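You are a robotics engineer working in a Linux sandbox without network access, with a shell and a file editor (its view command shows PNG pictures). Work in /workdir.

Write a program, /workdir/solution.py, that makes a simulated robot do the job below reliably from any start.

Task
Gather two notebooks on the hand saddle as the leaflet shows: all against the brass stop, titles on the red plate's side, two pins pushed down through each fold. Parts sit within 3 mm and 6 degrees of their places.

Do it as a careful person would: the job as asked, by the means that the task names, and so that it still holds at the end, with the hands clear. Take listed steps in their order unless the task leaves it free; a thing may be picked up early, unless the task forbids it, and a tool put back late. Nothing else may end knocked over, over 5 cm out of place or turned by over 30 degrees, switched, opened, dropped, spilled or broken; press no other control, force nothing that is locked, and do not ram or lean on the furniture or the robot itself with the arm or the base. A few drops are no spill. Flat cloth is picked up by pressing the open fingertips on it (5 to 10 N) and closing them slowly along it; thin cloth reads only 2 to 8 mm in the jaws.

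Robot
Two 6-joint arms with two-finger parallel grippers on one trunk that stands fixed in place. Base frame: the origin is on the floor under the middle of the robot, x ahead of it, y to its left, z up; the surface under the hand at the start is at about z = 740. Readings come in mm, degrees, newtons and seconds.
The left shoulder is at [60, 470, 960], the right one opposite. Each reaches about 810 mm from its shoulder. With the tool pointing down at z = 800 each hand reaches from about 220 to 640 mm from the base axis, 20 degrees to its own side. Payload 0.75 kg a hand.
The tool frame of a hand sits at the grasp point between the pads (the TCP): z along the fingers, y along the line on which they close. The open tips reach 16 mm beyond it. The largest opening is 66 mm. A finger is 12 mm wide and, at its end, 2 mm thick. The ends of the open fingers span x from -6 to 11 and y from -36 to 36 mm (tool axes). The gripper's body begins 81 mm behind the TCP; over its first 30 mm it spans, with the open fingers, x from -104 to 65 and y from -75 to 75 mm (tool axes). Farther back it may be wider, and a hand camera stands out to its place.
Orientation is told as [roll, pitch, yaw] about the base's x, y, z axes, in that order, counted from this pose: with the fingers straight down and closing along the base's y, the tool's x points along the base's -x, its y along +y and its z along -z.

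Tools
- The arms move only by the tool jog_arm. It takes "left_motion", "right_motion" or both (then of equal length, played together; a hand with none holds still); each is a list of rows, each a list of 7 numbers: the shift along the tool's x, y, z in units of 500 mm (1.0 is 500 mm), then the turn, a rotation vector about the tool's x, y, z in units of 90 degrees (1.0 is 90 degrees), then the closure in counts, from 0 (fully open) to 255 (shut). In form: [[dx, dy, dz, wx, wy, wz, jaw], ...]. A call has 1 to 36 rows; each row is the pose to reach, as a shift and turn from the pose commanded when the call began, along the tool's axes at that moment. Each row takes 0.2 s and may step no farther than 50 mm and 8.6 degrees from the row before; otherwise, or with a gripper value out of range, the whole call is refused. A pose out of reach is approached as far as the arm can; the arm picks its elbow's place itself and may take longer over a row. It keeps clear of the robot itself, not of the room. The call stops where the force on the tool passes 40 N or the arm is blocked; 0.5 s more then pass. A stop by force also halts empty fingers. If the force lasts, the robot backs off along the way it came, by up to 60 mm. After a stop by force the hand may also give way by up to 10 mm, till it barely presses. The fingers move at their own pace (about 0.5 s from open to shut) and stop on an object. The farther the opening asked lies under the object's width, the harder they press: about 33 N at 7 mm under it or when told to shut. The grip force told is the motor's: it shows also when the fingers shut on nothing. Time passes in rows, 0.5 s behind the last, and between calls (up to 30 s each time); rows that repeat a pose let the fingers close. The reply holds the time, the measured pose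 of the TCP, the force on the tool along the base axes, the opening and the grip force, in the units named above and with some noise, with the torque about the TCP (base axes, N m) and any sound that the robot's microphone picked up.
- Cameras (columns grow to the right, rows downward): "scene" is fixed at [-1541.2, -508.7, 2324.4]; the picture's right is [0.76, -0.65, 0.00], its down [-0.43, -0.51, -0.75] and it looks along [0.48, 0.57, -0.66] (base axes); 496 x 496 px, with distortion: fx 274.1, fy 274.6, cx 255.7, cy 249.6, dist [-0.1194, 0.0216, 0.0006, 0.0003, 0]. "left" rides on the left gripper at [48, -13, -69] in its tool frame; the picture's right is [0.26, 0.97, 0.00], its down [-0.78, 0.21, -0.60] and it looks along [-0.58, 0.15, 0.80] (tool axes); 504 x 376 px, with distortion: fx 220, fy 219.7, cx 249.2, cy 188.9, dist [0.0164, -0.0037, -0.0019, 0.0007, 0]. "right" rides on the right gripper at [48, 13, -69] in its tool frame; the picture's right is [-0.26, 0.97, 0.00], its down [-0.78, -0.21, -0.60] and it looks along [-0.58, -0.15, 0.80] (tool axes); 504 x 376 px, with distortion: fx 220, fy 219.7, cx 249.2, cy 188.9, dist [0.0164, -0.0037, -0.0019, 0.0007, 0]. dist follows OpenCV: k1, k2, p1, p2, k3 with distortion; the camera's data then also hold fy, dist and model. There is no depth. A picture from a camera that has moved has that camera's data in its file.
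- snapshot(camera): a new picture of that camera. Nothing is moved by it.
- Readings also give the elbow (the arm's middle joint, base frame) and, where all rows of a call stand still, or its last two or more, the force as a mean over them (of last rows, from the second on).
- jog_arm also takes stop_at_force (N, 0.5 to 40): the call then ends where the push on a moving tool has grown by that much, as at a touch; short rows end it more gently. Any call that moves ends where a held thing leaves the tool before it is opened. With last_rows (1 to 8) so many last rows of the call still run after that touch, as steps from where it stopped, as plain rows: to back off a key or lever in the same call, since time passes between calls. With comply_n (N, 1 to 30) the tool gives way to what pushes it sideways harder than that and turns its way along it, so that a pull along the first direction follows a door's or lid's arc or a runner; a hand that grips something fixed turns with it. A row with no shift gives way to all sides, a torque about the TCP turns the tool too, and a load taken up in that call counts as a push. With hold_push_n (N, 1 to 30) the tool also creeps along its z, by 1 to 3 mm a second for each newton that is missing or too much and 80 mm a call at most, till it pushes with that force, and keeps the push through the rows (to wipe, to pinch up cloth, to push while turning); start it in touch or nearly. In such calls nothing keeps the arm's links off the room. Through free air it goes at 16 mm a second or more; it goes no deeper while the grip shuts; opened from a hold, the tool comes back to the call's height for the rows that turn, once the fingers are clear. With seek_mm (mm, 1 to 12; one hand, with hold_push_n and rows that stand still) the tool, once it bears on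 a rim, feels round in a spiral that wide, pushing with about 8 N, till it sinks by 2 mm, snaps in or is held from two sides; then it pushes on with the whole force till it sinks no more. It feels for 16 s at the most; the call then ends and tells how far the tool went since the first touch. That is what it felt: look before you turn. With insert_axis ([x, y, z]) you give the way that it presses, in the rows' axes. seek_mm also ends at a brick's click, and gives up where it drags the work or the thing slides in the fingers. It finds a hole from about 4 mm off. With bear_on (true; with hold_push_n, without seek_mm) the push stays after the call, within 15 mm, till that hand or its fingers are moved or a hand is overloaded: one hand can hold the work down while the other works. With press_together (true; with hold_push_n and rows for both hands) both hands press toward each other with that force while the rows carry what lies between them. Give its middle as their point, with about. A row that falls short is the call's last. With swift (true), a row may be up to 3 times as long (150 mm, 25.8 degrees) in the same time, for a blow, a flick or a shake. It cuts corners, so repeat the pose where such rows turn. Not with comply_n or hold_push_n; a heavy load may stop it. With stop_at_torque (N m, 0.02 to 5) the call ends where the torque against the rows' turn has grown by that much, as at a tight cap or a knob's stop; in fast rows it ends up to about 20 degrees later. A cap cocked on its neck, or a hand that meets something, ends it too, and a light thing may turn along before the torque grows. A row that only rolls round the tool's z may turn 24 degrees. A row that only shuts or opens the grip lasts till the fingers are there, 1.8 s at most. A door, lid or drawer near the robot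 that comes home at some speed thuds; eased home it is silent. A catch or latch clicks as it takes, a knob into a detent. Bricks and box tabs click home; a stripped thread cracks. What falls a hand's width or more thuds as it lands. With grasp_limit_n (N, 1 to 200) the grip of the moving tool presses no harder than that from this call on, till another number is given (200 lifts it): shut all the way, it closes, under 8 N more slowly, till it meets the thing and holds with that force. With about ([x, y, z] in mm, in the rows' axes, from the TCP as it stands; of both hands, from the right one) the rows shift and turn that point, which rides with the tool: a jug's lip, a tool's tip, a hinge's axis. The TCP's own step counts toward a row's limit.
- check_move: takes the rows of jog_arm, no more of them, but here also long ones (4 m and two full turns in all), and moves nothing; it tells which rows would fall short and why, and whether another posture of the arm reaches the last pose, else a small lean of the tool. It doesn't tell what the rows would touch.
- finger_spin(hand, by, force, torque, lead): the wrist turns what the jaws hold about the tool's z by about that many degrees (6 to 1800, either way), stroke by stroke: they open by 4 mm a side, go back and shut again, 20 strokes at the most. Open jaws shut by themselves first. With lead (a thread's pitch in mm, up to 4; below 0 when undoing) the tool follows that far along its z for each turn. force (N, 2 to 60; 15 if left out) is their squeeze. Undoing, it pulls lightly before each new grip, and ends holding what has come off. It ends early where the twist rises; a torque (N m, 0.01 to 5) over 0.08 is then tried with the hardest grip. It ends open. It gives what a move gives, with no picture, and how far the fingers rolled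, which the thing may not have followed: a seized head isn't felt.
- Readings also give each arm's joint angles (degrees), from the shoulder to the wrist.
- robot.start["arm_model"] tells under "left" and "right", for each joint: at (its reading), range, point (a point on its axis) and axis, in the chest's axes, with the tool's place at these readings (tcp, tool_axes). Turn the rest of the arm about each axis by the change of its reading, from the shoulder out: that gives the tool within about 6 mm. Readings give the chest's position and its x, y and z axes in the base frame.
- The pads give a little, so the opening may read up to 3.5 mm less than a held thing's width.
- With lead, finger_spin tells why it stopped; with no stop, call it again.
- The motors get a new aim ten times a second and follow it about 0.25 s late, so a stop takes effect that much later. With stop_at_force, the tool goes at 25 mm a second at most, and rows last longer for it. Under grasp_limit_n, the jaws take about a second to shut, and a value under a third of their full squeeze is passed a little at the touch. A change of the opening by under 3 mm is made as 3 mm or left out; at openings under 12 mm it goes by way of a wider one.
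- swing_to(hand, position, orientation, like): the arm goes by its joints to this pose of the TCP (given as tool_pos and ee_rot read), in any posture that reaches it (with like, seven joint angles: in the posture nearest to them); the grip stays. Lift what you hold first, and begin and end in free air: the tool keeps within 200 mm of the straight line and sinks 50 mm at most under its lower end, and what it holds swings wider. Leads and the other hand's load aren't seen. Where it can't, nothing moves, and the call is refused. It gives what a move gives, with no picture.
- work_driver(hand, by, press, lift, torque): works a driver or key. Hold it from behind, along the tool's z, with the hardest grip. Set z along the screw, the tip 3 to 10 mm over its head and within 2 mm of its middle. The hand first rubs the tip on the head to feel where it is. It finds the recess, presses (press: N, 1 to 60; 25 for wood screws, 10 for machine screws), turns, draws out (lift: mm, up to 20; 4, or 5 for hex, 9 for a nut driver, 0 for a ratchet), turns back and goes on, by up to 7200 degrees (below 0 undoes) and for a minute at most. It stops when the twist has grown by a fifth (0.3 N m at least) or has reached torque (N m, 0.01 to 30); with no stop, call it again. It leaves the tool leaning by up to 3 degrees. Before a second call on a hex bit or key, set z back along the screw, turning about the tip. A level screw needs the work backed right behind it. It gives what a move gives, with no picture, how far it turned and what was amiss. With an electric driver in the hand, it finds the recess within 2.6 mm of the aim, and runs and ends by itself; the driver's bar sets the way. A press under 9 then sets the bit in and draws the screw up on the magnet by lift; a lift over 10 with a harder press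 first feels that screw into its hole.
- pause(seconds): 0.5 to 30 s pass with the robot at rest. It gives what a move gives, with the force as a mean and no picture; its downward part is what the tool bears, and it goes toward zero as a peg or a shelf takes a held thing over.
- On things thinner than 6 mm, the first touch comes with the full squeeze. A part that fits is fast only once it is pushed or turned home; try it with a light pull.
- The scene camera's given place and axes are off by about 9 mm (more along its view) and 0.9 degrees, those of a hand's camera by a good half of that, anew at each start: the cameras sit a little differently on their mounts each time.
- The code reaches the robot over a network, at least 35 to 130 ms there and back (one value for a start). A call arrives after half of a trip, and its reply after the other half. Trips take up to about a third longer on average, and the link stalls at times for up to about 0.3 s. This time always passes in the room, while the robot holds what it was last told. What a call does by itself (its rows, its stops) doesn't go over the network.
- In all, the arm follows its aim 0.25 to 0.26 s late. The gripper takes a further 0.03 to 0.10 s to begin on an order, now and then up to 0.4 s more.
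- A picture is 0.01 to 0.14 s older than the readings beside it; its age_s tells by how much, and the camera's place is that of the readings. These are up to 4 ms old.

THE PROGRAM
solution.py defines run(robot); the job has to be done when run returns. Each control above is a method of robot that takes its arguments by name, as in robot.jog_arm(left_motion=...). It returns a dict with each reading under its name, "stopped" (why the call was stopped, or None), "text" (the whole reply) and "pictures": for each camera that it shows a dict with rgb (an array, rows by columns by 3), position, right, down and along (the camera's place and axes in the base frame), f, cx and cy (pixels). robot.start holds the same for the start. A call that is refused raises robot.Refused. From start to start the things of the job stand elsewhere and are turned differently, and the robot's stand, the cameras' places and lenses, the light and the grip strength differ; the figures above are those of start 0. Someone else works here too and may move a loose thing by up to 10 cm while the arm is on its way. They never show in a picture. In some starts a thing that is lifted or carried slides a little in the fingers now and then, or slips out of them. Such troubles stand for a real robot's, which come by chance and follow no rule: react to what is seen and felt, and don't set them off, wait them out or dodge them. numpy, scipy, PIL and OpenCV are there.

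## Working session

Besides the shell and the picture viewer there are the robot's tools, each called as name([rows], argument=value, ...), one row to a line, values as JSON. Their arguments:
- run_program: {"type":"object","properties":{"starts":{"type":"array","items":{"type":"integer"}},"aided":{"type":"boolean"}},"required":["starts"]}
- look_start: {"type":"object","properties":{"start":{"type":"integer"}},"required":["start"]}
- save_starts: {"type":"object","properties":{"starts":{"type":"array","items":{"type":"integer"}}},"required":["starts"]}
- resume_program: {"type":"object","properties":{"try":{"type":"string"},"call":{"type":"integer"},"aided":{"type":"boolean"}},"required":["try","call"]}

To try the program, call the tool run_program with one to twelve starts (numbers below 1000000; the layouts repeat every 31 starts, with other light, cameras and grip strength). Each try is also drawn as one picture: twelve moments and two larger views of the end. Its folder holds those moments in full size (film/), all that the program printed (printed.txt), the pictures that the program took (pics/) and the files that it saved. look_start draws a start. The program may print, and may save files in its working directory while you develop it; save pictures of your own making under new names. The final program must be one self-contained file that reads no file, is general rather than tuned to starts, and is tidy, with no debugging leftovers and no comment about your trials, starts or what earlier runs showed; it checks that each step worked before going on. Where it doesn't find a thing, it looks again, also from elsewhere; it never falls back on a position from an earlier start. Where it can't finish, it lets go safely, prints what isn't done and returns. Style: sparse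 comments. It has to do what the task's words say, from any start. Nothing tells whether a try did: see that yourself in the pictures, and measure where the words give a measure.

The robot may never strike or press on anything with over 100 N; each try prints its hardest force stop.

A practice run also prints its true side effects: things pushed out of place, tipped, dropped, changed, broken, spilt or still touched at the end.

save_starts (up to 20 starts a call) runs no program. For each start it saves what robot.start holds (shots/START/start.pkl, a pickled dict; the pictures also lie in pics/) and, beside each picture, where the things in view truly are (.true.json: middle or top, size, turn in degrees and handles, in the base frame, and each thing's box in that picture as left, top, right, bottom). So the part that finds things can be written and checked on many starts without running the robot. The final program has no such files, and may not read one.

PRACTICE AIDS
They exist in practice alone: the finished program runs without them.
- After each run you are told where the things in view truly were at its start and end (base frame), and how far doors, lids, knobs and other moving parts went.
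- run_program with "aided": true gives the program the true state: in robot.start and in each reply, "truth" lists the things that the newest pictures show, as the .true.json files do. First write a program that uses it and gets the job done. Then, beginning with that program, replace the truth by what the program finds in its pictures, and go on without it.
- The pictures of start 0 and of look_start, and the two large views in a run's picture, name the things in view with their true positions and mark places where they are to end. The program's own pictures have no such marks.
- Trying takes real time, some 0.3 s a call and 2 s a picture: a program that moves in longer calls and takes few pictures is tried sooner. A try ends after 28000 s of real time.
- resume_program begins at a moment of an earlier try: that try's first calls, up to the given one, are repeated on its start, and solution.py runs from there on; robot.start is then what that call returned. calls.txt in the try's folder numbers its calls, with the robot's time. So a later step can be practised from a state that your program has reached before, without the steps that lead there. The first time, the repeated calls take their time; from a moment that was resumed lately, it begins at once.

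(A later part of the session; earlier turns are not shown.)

View /tmp/b.png

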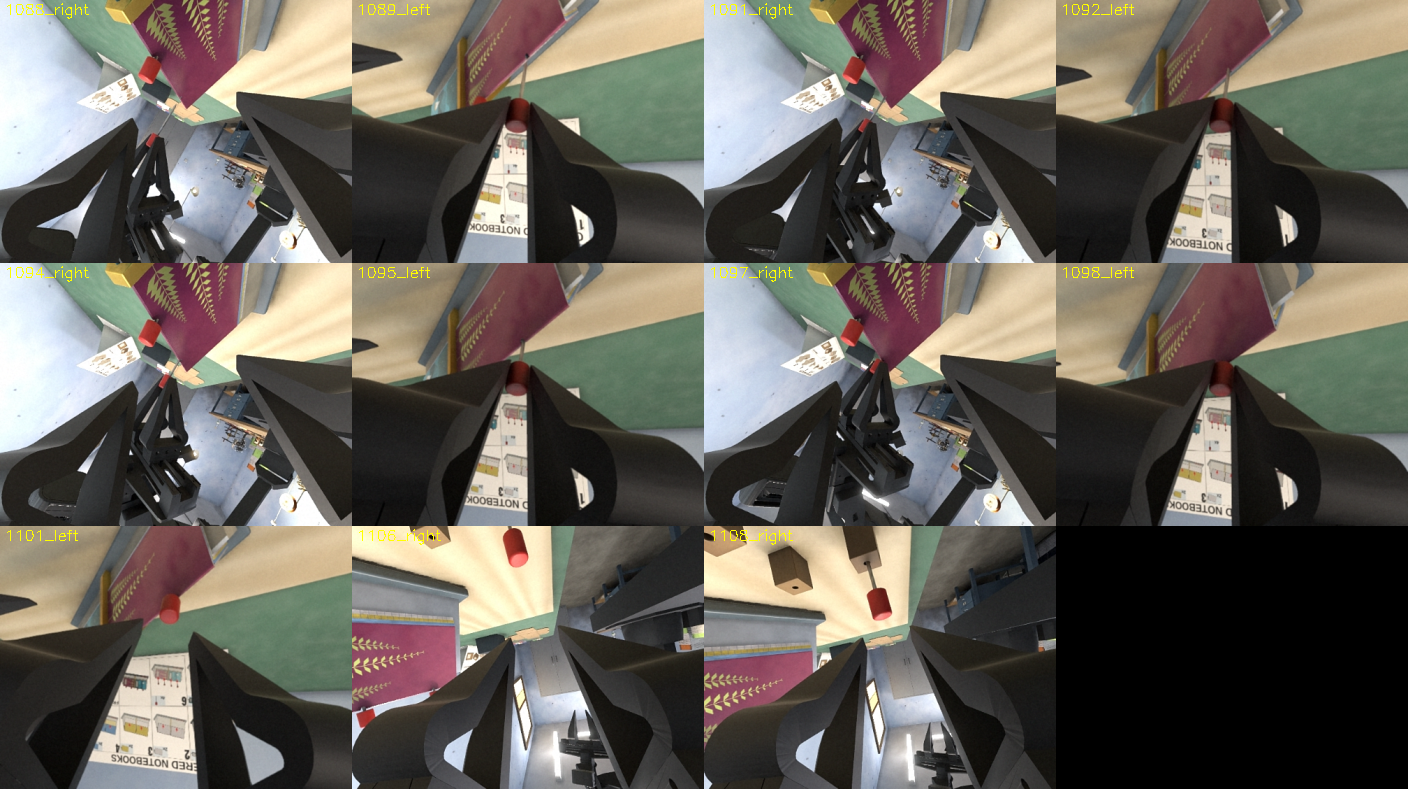

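View /tmp/a.png

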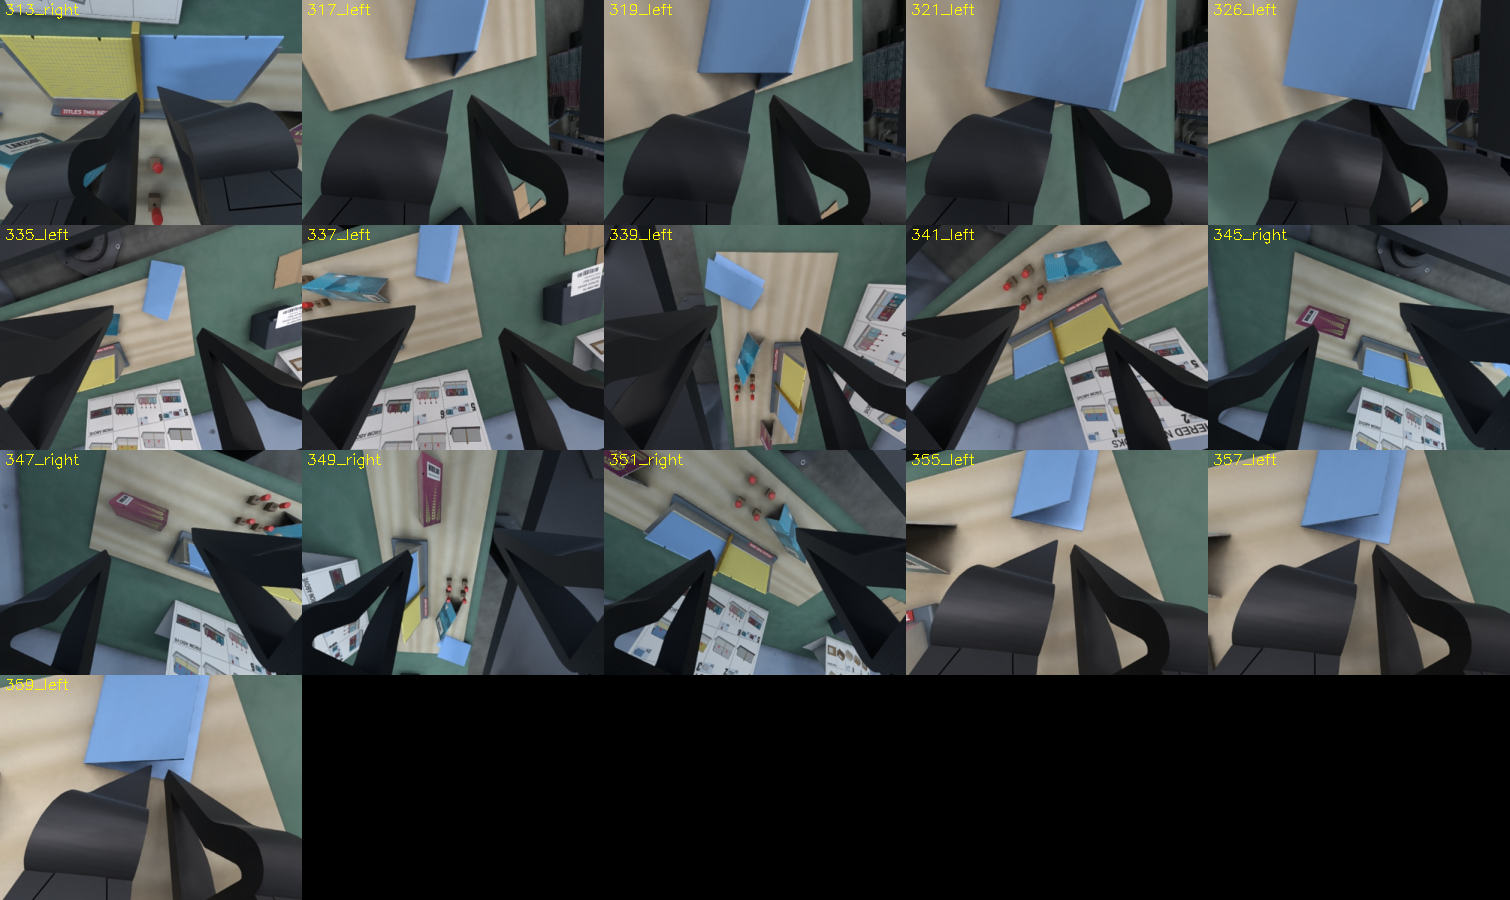

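```bash
cd /workdir && sed -n '/- shapes/,$p' src/a_geom.py && sed -n '/- the scene/,/- finding things/p' src/b_vision.py
```

```text
# ---------------------------------------------------------------- shapes

class Shape:
    """Edges with the normals of their two faces, the triangles that hide things, and convex hulls."""

    def __init__(self, *prisms):
        self.edges, self.face_a, self.face_b, self.crease, self.triangles = (
            np.concatenate(part) for part in zip(*prisms))
        self.hulls = [hull(part[0].reshape(-1, 3)) for part in prisms]


def hull(points):
    """Rows of normal and offset, so that the largest product with a point is about its distance."""
    normals = np.unique(np.r_[ConvexHull(points).equations[:, :3], np.eye(3), -np.eye(3)].round(5), axis=0)
    return np.c_[normals, -(points @ normals.T).max(0)]


def prism(profile, x0, x1, place=np.eye(4), creases=(True, True), caps=True):
    a = np.array(profile, float)
    b, n = np.roll(a, -1, 0), len(a)
    normal = unit(np.c_[np.zeros(n), (b - a)[:, 1], -(b - a)[:, 0]]) @ place[:3, :3].T
    along = np.tile(place[:3, 0], (n, 1))
    a0, a1, b0, b1 = (apply(place, np.c_[np.full(n, x), p]) for p in (a, b) for x in (x0, x1))
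    edges = np.concatenate([np.stack(pair, 1) for pair in ((a0, a1), (a0, b0), (a1, b1))])
    triangles = [np.stack((a0, a1, b1), 1), np.stack((a0, b1, b0), 1)]
    if caps:
        triangles += [np.array([(p[0], p[i], p[i + 1]) for i in range(1, n - 1)]) for p in (a0, a1)]
    return (edges, np.r_[normal, normal, normal], np.r_[np.roll(normal, 1, 0), -along, along],
            np.repeat(creases, (n, 2 * n)), np.concatenate(triangles))


def mirrored(half):
    return list(half) + [(-y, z) for y, z in half[::-1] if y]


def fold_shape(foot, card):
    outline = mirrored([(foot - card * 0.94, 0), (foot, card * 0.34), (1.41, 85.0), (0.83, 85.75), (0, FOLD_HEIGHT)])
    return Shape(prism(outline + [(0, 84.4)], -FOLD_LENGTH / 2, FOLD_LENGTH / 2, creases=(False, False), caps=False))


def ring(radius, count=16):
    angles = np.arange(count) * 2 * np.pi / count
    return np.c_[np.cos(angles), np.sin(angles)] * radius


SHAPES = {
    "board": Shape(prism(mirrored([(160, -12), (160, 0)]), -420, 420)),
    "saddle": Shape(prism(mirrored([(54.6, 0), (54.6, 12.6)]), -164.4, 164.4),
                    prism(mirrored([(40.7, 12.6), (1.3, RIDGE_Z)]), -154.8, 154.8),
                    prism(mirrored([(52.5, 12.6), (7.1, 144)]), -3.7, 3.7)),
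    "section": fold_shape(32.4, 1.2),
    "cover": fold_shape(32.0, 0.9),
    "pin": Shape(prism(ring(6.4), -PIN_HEAD + 0.15, -0.15, turn(1, -90), creases=(False, False))),
}
TABLE = np.array([(0, 0, 1, -TABLE_Z)])
LEAFLET = hull(np.r_[grid((-300, 300), (220, 520), [-12]), grid((-300, 300), (365, 520), [280])])
AROUND_BOARD = [LEAFLET, hull(grid((-900, -585), (-20, 520), (-12, 280))), np.array([(-1, 0, 0, 640)])]
ROBOT = [hull(grid((-300, 180), (-650, 650), (740, 840)))] + [hull(grid((0, 130), (400 * s, 540 * s), (840, 1000))) for s in (1, -1)]
PIN_BLOCK = hull(grid((-12, 12), (-12, 12), (-PIN_LENGTH, -38)))


def hidden(eye, points, triangles):
    rays, a = points - eye, triangles[:, 0]
    e1, e2, s = triangles[:, 1] - a, triangles[:, 2] - a, eye - a
    det = -rays @ np.cross(e1, e2).T
    det[np.abs(det) < 1e-9] = 1e-9
    q = np.cross(s, e1)
    u, v, t = rays @ np.cross(e2, s).T / det, rays @ q.T / det, (e2 * q).sum(1) / det
    ahead = (1 - t) * np.linalg.norm(rays, axis=1)[:, None] > 1.0
    return ((u >= 0) & (v >= 0) & (u + v <= 1) & (t > 0) & ahead).any(1)


def finger_hulls(opening):
    """Convex pieces of both fingers, in the tool's frame."""
    blade = [(-1.7, 0, 16), (8.1, 0, 16), (8.1, 2.5, 16), (-1.7, 2.5, 16),
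             (-24, 5.8, -45), (20.5, 5.8, -45), (20.5, 28.5, -45), (-24, 28.5, -45)]
    root = [(-19, 4.5, -30), (17.5, 4.5, -30), (17.5, 22, -30), (10, 38, -42), (0, 45, -52),
            (-30, 6, -70), (22, 6, -70), (20, 52, -70), (-30, 52, -70)]
    return [(np.array(piece, float) + (0, opening / 2 - 0.2, 0)) * (1, s, 1) for s in (1, -1) for piece in (blade, root)]


BODY_BOXES = [grid(*spans) for spans in (((-32, 32), (-75, 75), (-111, -72)), ((-104, 65), (-32, 32), (-125, -81)),
                                         ((34, 66), (-32, 32), (-81, -58)), ((-42, 42), (-42, 42), (-235, -125)))]


def finger_outline(opening):
    """Points on the outline of both fingertips, their tangents and a point inside the finger."""
    y = opening / 2 - 0.2
    lines = [((-1.7, y, 16), (-14.65, y + 3.5, -19), 12), ((-1.7, y, 16), (8.1, y, 16), 5),
             ((8.1, y + 2.33, 16), (13.1, y + 13.1, -9), 12)]
    rows = []
    for s in (1, -1):
        for a, b, count in lines:
            a, b = np.multiply(a, (1, s, 1)), np.multiply(b, (1, s, 1))
            rows += [(a + t * (b - a), unit(b - a), (3, s * (y + 2), 2)) for t in np.linspace(0.15, 0.85, count)]
    return [np.array(column, float) for column in zip(*rows)]

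# ---------------------------------------------------------------- the scene

class Thing:
    def __init__(self, kind, colour, local, parent, index):
        self.kind, self.colour, self.local, self.parent, self.index = kind, colour, local, parent, index
        self.shape = SHAPES[kind]
        self.tracked, self.facing, self.score, self.origin = kind != "pin", 0.0, 0.0, local
        self.support, self.samples = 0.0, 0
        self.block, self.stray, self.failures = None, False, []

    def __repr__(self):
        return f"{self.colour} {self.kind}"


class Scene:
    """Kalman filter over the errors of both arms and the poses of all things."""

    # joint zeros, sag under load, the shoulder's place, the tool's place, and a rest that changes with the posture
    ARM_SPREAD = np.r_[1.5, 1, 1, 2.5, 1.5, 2.5, 0.15, 0.3, 0.4, 0.3, 0.3, 0.3, 3, 3, 3, 0.3, 0.3, 0.3, 0.8, 0.8, 0.8,
                       0.15, 0.15, 0.15, 0.7, 0.7, 0.7]

    def __init__(self, stock):
        n = len(self.ARM_SPREAD)
        self.index = {hand: np.arange(n) + k * n for k, hand in enumerate(HANDS)}
        self.things = [Thing(kind, colour, shift(x=-3000), None, 2 * n + 6 * k + np.arange(6))
                       for k, (kind, colour) in enumerate(stock)]
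        self.readings, self.openings, self.seen_at, self.mounts, self.wood = {}, {}, {}, {}, {}
        self.reset()

    def reset(self):
        self.errors = {hand: np.zeros(len(self.ARM_SPREAD)) for hand in HANDS}
        self.cov = np.diag(np.r_[self.ARM_SPREAD, self.ARM_SPREAD, np.zeros(6 * len(self.things))] ** 2)

    def put(self, thing, local, spread, parent=None):
        thing.local, thing.parent = local, parent
        self.cov[thing.index] = self.cov[:, thing.index] = 0
        self.loosen(thing, spread)

    def turn_round(self, thing):
        flip = np.array([-1, -1, 1, -1, -1, 1])
        thing.local, thing.facing = thing.local @ turn(2, 180), -thing.facing
        self.cov[thing.index] *= flip[:, None]
        self.cov[:, thing.index] *= flip

    def loosen(self, thing, spread):
        """Adds doubt about a thing's turn and shift; a held thing turns about the fingertips."""
        lever = np.eye(6)
        if thing.parent in HANDS:
            lever[3:, :3] = np.radians(np.cross(apply(inv(thing.local), TIP), np.eye(3))).T
        self.cov[np.ix_(thing.index, thing.index)] += (lever * np.square(spread)) @ lever.T

    def tool(self, hand, q=None, errors=None):
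        q = self.readings[hand] if q is None else q
        e = self.errors[hand] if errors is None else errors
        true = q + e[:6]
        true[[1, 2, 4]] += e[6:9] * gravity_load(hand, q)[[1, 2, 4]]
        base = shift(*shoulder(hand))
        return base @ twist(e[9:15]) @ inv(base) @ forward(hand, true) @ twist(e[15:21] + e[21:27])

    def tool_jacobian(self, hand):
        back, e = inv(self.tool(hand)), self.errors[hand]
        return np.array([untwist(back @ self.tool(hand, errors=e + d * 0.01)) * 100 for d in np.eye(len(e))]).T

    def joints_for(self, hand, goal):
        """The readings at which the tool truly has this pose."""
        aim = goal
        for _ in range(4):
            aim = aim @ inv(self.tool(hand, joints(hand, aim))) @ goal
        return joints(hand, aim)

    def shortfall(self, hand):
        """By how much the outstretched arm reaches less far than its readings tell."""
        q = np.array([15.0, 56, 40, 0, 75, 0])
        return stretch(hand, forward(hand, q)) - stretch(hand, self.tool(hand, q))

    def frame(self, of):
        if of is None:
            return np.eye(4)
        return self.tool(of) if of in HANDS else self.frame(of.parent) @ of.local

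    def aim(self, view):
        self.readings.update(view.readings)
        view.camera = self.tool(view.hand) @ self.mounts[view.hand]

    def nudge(self, x):
        for hand in HANDS:
            self.errors[hand] = self.errors[hand] + x[self.index[hand]]
        for thing in self.things:
            thing.local = thing.local @ twist(x[thing.index])

    def triangles(self, without=()):
        return np.concatenate([apply(self.frame(t), t.shape.triangles) for t in self.things if t not in without])

    def mask_hand(self, view, hand):
        """Blanks what the other hand covers in a view."""
        self.aim(view)
        tool = self.tool(hand)
        view.blank([apply(inv(view.camera) @ tool, piece) for piece in finger_hulls(self.openings[hand]) + BODY_BOXES], 5)

    def masked(self, view, things):
        """A copy of a view in which these things are blanked."""
        view = copy.copy(view)
        view.clear = view.clear.copy()
        view.blank([apply(inv(view.camera) @ self.frame(t), t.shape.edges.reshape(-1, 3)) for t in things], 5)
        return view

    def solids(self, without=()):
        """Poses and convex hulls of all that the hands must keep clear of."""
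        things = [t for t in self.things if t not in without]
        return ([(self.frame(t), h) for t in things for h in t.shape.hulls]
                + [(t.block, PIN_BLOCK) for t in self.things if t.block is not None]
                + [(self.frame(self.things[0]), h) for h in AROUND_BOARD] + [(np.eye(4), h) for h in ROBOT + [TABLE]])

    def visible(self, view, points, without=()):
        ok = view.at(view.clear, view.project(points)) > 0
        ok[ok] = ~hidden(view.camera[:3, 3], points[ok], self.triangles(without))
        return ok

    def outline(self, view, things):
        """Evenly spaced visible marks on the things' edges and along the pins' shafts."""
        parts = [np.zeros((0, 9))]
        for number, thing in enumerate(things):
            shape, frame, pin = thing.shape, self.frame(thing), thing.kind == "pin"
            sight = apply(inv(frame), view.camera[:3, 3]) - shape.edges.mean(1)
            a, b = (sight * shape.face_a).sum(1) > 0, (sight * shape.face_b).sum(1) > 0
            edges = [(edge, False) for edge in shape.edges[(a != b) | (a & b & shape.crease)]]
            if pin:
                standing_in_block = thing.parent is None and frame[2, 2] > 0.9
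                edges.append(([(0, 0, -PIN_HEAD - 1), (0, 0, -34 if standing_in_block else 3 - PIN_LENGTH)], True))
            for edge, shaft in edges:
                start, end = apply(frame, edge)
                length = np.linalg.norm(end - start)
                if length < (1 if pin else 5):
                    continue
                line = np.linspace(start, end, int(length / 4) + 3)
                pixels = view.project(line)
                inside = ((pixels > -20) & (pixels < view.size + 20)).all(1)
                if inside.sum() < 2:
                    continue
                run = np.r_[0, np.cumsum(np.linalg.norm(np.diff(pixels[inside], axis=0), axis=1))]
                count = max(int((run[-1] - 4) / (4 if pin else 7)), int(pin))
                if count < 1:
                    continue
                spots = 2 + (np.arange(count) + 0.5) * (run[-1] - 4) / count
                points = np.array([np.interp(spots, run, c) for c in line[inside].T]).T
                parts.append(np.c_[points, np.tile(np.r_[(end - start) / length, number, 1 / (1 + count / 12), shaft], (count, 1))])
        rows = np.concatenate(parts)
        rows = rows[self.visible(view, rows[:, :3])]
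        owner = rows[:, 6].astype(int)
        return Marks(owner, rows[:, :3], rows[:, 3:6], rows[:, 7], rows[:, 8] > 0, np.array([t.colour for t in things])[owner])

    def jacobian(self, view, things, owner, points, normals, arms):
        """Change of each point's picture along its normal with every unknown."""
        p = apply(inv(view.camera), points)
        slope = np.c_[normals, -(normals * p[:, :2]).sum(1) / p[:, 2]] * view.f / p[:, 2:] @ view.camera[:3, :3].T
        jac = np.zeros((len(points), len(self.cov)))

        def add(of, rows, sign):
            m = self.frame(of)
            block = sign * np.c_[np.radians(np.cross(points[rows] - m[:3, 3], slope[rows])) @ m[:3, :3],
                                 slope[rows] @ m[:3, :3]]
            if of in HANDS:
                jac[np.ix_(rows, self.index[of])] += block @ arms[of]
            else:
                jac[np.ix_(rows, of.index)] += block

        add(view.hand, np.arange(len(points)), -1)
        for number, of in enumerate(things):
            while of is not None:
                add(of, np.flatnonzero(owner == number), 1)
                of = None if of in HANDS else of.parent
        return jac, p[:, 2]

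    def coarse_step(self, view, pixels, normals, jac, marks):
        """Draws from the present uncertainty till the model lies on strong edges."""
        values, vectors = np.linalg.eigh(self.cov)
        root = vectors * np.sqrt(np.maximum(values, 0))
        u, s, vt = np.linalg.svd(jac @ root, full_matrices=False)
        k = int(np.clip((s > 0.4 * np.sqrt(len(pixels))).sum(), 1, 14))
        offsets, g, gate = view.contrast(pixels, normals, 30, marks)
        g = gaussian_filter1d(np.minimum(g, 12) * gate, 2.2, 1) * marks.share[:, None]
        rows = np.arange(len(pixels))

        def score(tries):
            columns = np.round(2 * (tries @ (u[:, :k] * s[:k]).T - offsets[0])).astype(int)
            return g[rows, np.clip(columns, 0, len(offsets) - 1)].sum(1) - 4 * (tries ** 2).sum(1)

        return root @ vt[:k].T @ climb(score, np.zeros(k), np.ones(k), 10, 1500)[0]

    def observe(self, view, without=()):
        """Corrects the unknowns by the things at rest in a picture."""
        self.mask_hand(view, HANDS[view.hand == "left"])
        self.judge_light(view)
        for hand in HANDS:
            self.forget_posture(hand)
        things, saddle = [t for t in self.things if t.tracked and t.parent not in HANDS and t not in without], self.things[1]
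        before = self.state()
        self.fit(view, things)
        if saddle in things and saddle.samples >= 30 and saddle.support < 0.7:
            first, support = self.state(), saddle.support
            self.restore(before)
            self.loosen(saddle, (0.1, 0.1, 1, 4, 2, 0.2))
            self.fit(view, things)
            note("refit", round(support, 2), round(saddle.support, 2), saddle.samples, untwist(inv(first[2][1]["local"]) @ saddle.local)[2:5]) if saddle.support > support + 0.15 else 0
            if saddle.support < support + 0.15:
                self.restore(first)
                self.aim(view)

    def track(self, view, thing, spread, others=()):
        """Fits one thing that may have shifted by spread or more; a fold also at other offsets along its ridge."""
        before, start, results = self.state(), thing.local, []

        def attempt(scale, along=0.0):
            self.restore(before)
            thing.local = thing.local @ shift(along)
            self.loosen(thing, scale * np.array(spread) + (0, 0, 0, 3 * bool(along), 0, 0))
            self.fit(view, [thing])
            ends = self.end_contrast(view, thing) if thing.kind in FOLDS else 1
            merit = thing.support + 0.8 * ends - 0.04 * scale - 0.08 * bool(along)
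            if thing.kind in FOLDS and thing.parent is self.things[1]:
                merit += 0.5 * self.end_colour(view, thing)
            thing.support = min(thing.support, ends + 0.2)
            results.append((merit, self.state()))
            return thing.support > 0.85 and ends > 0.9

        if not attempt(1) and not attempt(3) and thing.kind in FOLDS:
            self.restore(results[0][1])
            fitted = (inv(start) @ thing.local)[0, 3]
            self.aim(view)
            others = [fitted + self.overshoot(view, thing), *others]
        for along in others:
            if abs(along) > 3:
                attempt(1, along)
        self.restore(max(results, key=lambda result: result[0])[1])
        self.aim(view)
        note("OVERSHOOT", (inv(start) @ thing.local)[0, 3]) if np.argmax([r[0] for r in results]) > 1 else 0

    def end_contrast(self, view, fold):
        """How far the two sides of a fold's fitted ends differ; those of a printed line do not."""
        marks = self.outline(view, [fold])
        ends = np.abs(marks.tangents @ self.frame(fold)[:3, 0]) < 0.5
        if not ends.any():
            return 0.85
        points = marks.points[ends]
        sides = view.profile(view.image, view.project(points), view.normals(points, marks.tangents[ends]), np.array([-4.5, 4.5]))
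        return (ramp(np.linalg.norm(sides[:, 0] - sides[:, 1], axis=1), 8, 30).sum() + 3.4) / (ends.sum() + 4)

    def overshoot(self, view, fold):
        """How far along the ridge a fold's colour ends from its fitted ends."""
        frame, offsets, merit = self.frame(fold), np.arange(-66, 67, 2.0), 0
        eye = apply(inv(frame), view.camera[:3, 3])
        for end in (-1, 1):
            rim = leaf_points([end * FOLD_LENGTH / 2], np.arange(4, 84, 6))
            rim = rim[np.sign(rim[:, 1]) * eye[1] + (eye[2] - FOLD_HEIGHT) * SLOPE > 8]
            points = apply(frame, rim + offsets[:, None, None] * (1, 0, 0))
            seen = self.visible(view, points.reshape(-1, 3), [fold]).reshape(points.shape[:2])
            shown = np.where(seen, view.at(view.colour(fold.colour), view.project(points)), np.nan)
            merit += end * np.nansum([np.roll(shown, k, 0) - np.roll(shown, -k, 0) for k in (1, 2, 3)], (0, 2))[3:-3]
        return offsets[3 + merit.argmax()] * (merit.max() > 3)

    def state(self):
        return dict(self.errors), self.cov.copy(), [dict(vars(thing)) for thing in self.things]

    def restore(self, state):
        self.errors, self.cov = dict(state[0]), state[1].copy()
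        for thing, values in zip(self.things, state[2]):
            vars(thing).update(values)

    def fit(self, view, things):
        arms = {hand: self.tool_jacobian(hand) for hand in HANDS}
        x, cov = np.zeros(len(self.cov)), self.cov
        for thing in things:
            thing.support, thing.samples = 0.0, 0
        for limit in (None, 7, 4, 2.5, 2):
            self.aim(view)
            marks = self.outline(view, things)
            if len(marks.points) < 6:
                break
            pixels, normals = view.project(marks.points), view.normals(marks.points, marks.tangents)
            jac, depth = self.jacobian(view, things, marks.owner, marks.points, normals, arms)
            doubt = np.sqrt(((jac @ self.cov) * jac).sum(1))
            if limit is None:
                if np.percentile(doubt, 90) > 1.8:
                    x = self.coarse_step(view, pixels, normals, jac, marks)
                    self.nudge(x)
                continue
            reach = np.clip(3 * doubt, 2, limit)
            offset, weight = view.find_edges(pixels, normals, reach, marks)
            noise = 0.3 ** 2 + (0.2 * view.f / depth) ** 2
            wanted, new = offset + jac @ x, x
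            for k in range(6):
                miss = wanted - jac @ new
                w = weight * marks.share / noise / (1 + miss ** 2 / np.maximum(noise * 1.5, (reach / (2 + k)) ** 2)) ** 2
                gain = np.eye(len(x)) + self.cov @ (jac.T @ (jac * w[:, None]))
                new = np.linalg.solve(gain, self.cov @ (jac.T @ (w * wanted)))
            cov = np.linalg.solve(gain, self.cov)
            self.nudge(new - x)
            x = new
            good = (weight > 0.2) & (np.abs(wanted - jac @ x) < 0.4 + 1.2 * np.sqrt(noise))
            for number, thing in enumerate(things):
                own = marks.owner == number
                thing.samples, thing.support = own.sum(), good[own].sum() / max(own.sum(), 1)
        self.cov = (cov + cov.T) / 2
        self.aim(view)

    def forget_posture(self, hand):
        q, rest = self.readings[hand], self.index[hand][21:]
        keep = 0.97 * np.exp(-np.abs(q - self.seen_at.get(hand, q)).max() / 25)
        self.seen_at[hand] = q
        self.errors[hand] = self.errors[hand] * np.r_[np.ones(21), np.full(6, keep)]
        self.cov[rest] *= keep
        self.cov[:, rest] *= keep
        self.cov[rest, rest] += (1 - keep ** 2) * self.ARM_SPREAD[21:] ** 2

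    def judge_light(self, view):
        points = apply(self.frame(self.things[0]), grid(np.arange(-405, 406, 15), np.arange(-145, 146, 15), [0]))
        tones = view.at(view.tone, view.project(points[self.visible(view, points)]))
        tones = tones[wooden(tones)]
        if len(tones) > 40:
            self.wood[view.hand] = np.r_[np.median(tones[:, :2], 0), np.percentile(tones[:, 2], 60)]
        view.wood, view.maps = self.wood.get(view.hand, np.array([10.0, -21, 528])), {}

    def colour_share(self, view, thing, points, colour):
        """Mean suitability of the visible ones among a thing's points, and their share."""
        points = apply(self.frame(thing), points)
        seen = points[self.visible(view, points)]
        return (view.at(view.colour(colour), view.project(seen)).mean() if len(seen) else 0.0), len(seen) / len(points)

    def end_colour(self, view, fold):
        """How far a fold's fitted ends show its own colour, and not that of the section under it."""
        points = leaf_points((-68, -65, 65, 68), np.arange(6, 82, 5))
        (own, share), (lower, _) = (self.colour_share(view, fold, points, c) for c in (fold.colour, UNDER[fold.colour]))
        return ((own - lower) * share + 0.015) / (share + 0.025)

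    def near_flank(self, view, x, offsets, depths):
        """Pixels on the cover's side that faces the camera, by their way from the hole at x, and the scale there."""
        frame, points = self.frame(self.things[1]) @ shift(x, 0, HOLE_Z - FOLD_HEIGHT), leaf_points(offsets, depths)
        eye = apply(inv(frame), view.camera[:3, 3])
        return view.project(apply(frame, points[points[:, 1] * eye[1] > 0])), view.f / np.linalg.norm(eye - points[0])

    def notch(self, view, x):
        """How far along the ridge the cover's dark hole is seen from x; None if it does not show."""
        offsets = np.arange(-8, 8.1, 0.25)
        pixels = self.near_flank(view, x, offsets, (0, 0.5, 1, 1.5))[0].astype(np.float32).reshape(len(offsets), -1, 2)
        light = cv2.remap(view.image.max(2), pixels[..., 0], pixels[..., 1], cv2.INTER_CUBIC).mean(1)
        dark = gaussian_filter1d(np.maximum(1 - light / max(np.median(light), 1), 0), 4) * (abs(offsets) < 4.6)
        return offsets[dark.argmax()] if dark.max() > 0.25 and view.at(view.clear, pixels[16:-16]).all() else None

    def shaft_outside(self, view, x, depth):
        """Whether a pin's shaft shows in front of the cover, down to this depth under the hole at x."""
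        pixels, scale = self.near_flank(view, x, [0], np.linspace(5, np.clip(depth, 6, 16), 8))
        across = unit(pixels[-1] - pixels[0])[::-1] * (-1, 1) * scale
        pixels = pixels + np.arange(-11, 11.1, 0.5)[:, None, None] * across
        hue = np.where(view.at(view.clear, pixels), view.at(view.tone[..., 0], pixels), np.nan)
        left, right = np.nan_to_num(hue[6:-6] - hue[:-12]), np.nan_to_num(hue[6:-6] - hue[12:])
        streak = np.percentile(np.minimum(abs(left), abs(right)) * (left * right > 0), (25, 50), 1).max(1)
        note("outside", streak.round()) if streak[1] > 24 else 0
        return (streak > (16, 27)).all()

    def judge_facing(self, view, thing):
        """Adds to the evidence that the title or the red plate lies on the thing's -y side."""
        if thing.kind == "saddle":
            points, normal, colour = grid(np.arange(-138, -55, 4), (-44, -48, -52), [12.7]), (0, 0, 1), "plate"
        else:
            points, normal, colour = leaf_points(np.arange(35, 57, 3), np.arange(18, 54, 5)), (0, -0.94, 0.34), "label"
            points = points[points[:, 1] < 0] - (0, 0.5, 0)
        for sign, side in ((1, np.eye(4)), (-1, turn(2, 180))):
            sight = apply(inv(self.frame(thing) @ side), view.camera[:3, 3]) - points.mean(0)
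            clarity = min(max(unit(sight) @ normal - 0.15, 0) * 600 / np.linalg.norm(sight), 1)
            shown, share = np.array([self.colour_share(view, thing, apply(side @ shift(x), points), colour)
                                     for x in (0, -24, -12, 12)]).T
            evidence = (share * ramp(shown, 0.3, 0.6)).max() - 0.6 * share[0] * ramp(-shown.max(), -0.3, -0.1)
            thing.facing = np.clip(thing.facing + sign * clarity * evidence, -2.5, 2.5)


# ---------------------------------------------------------------- finding things
```

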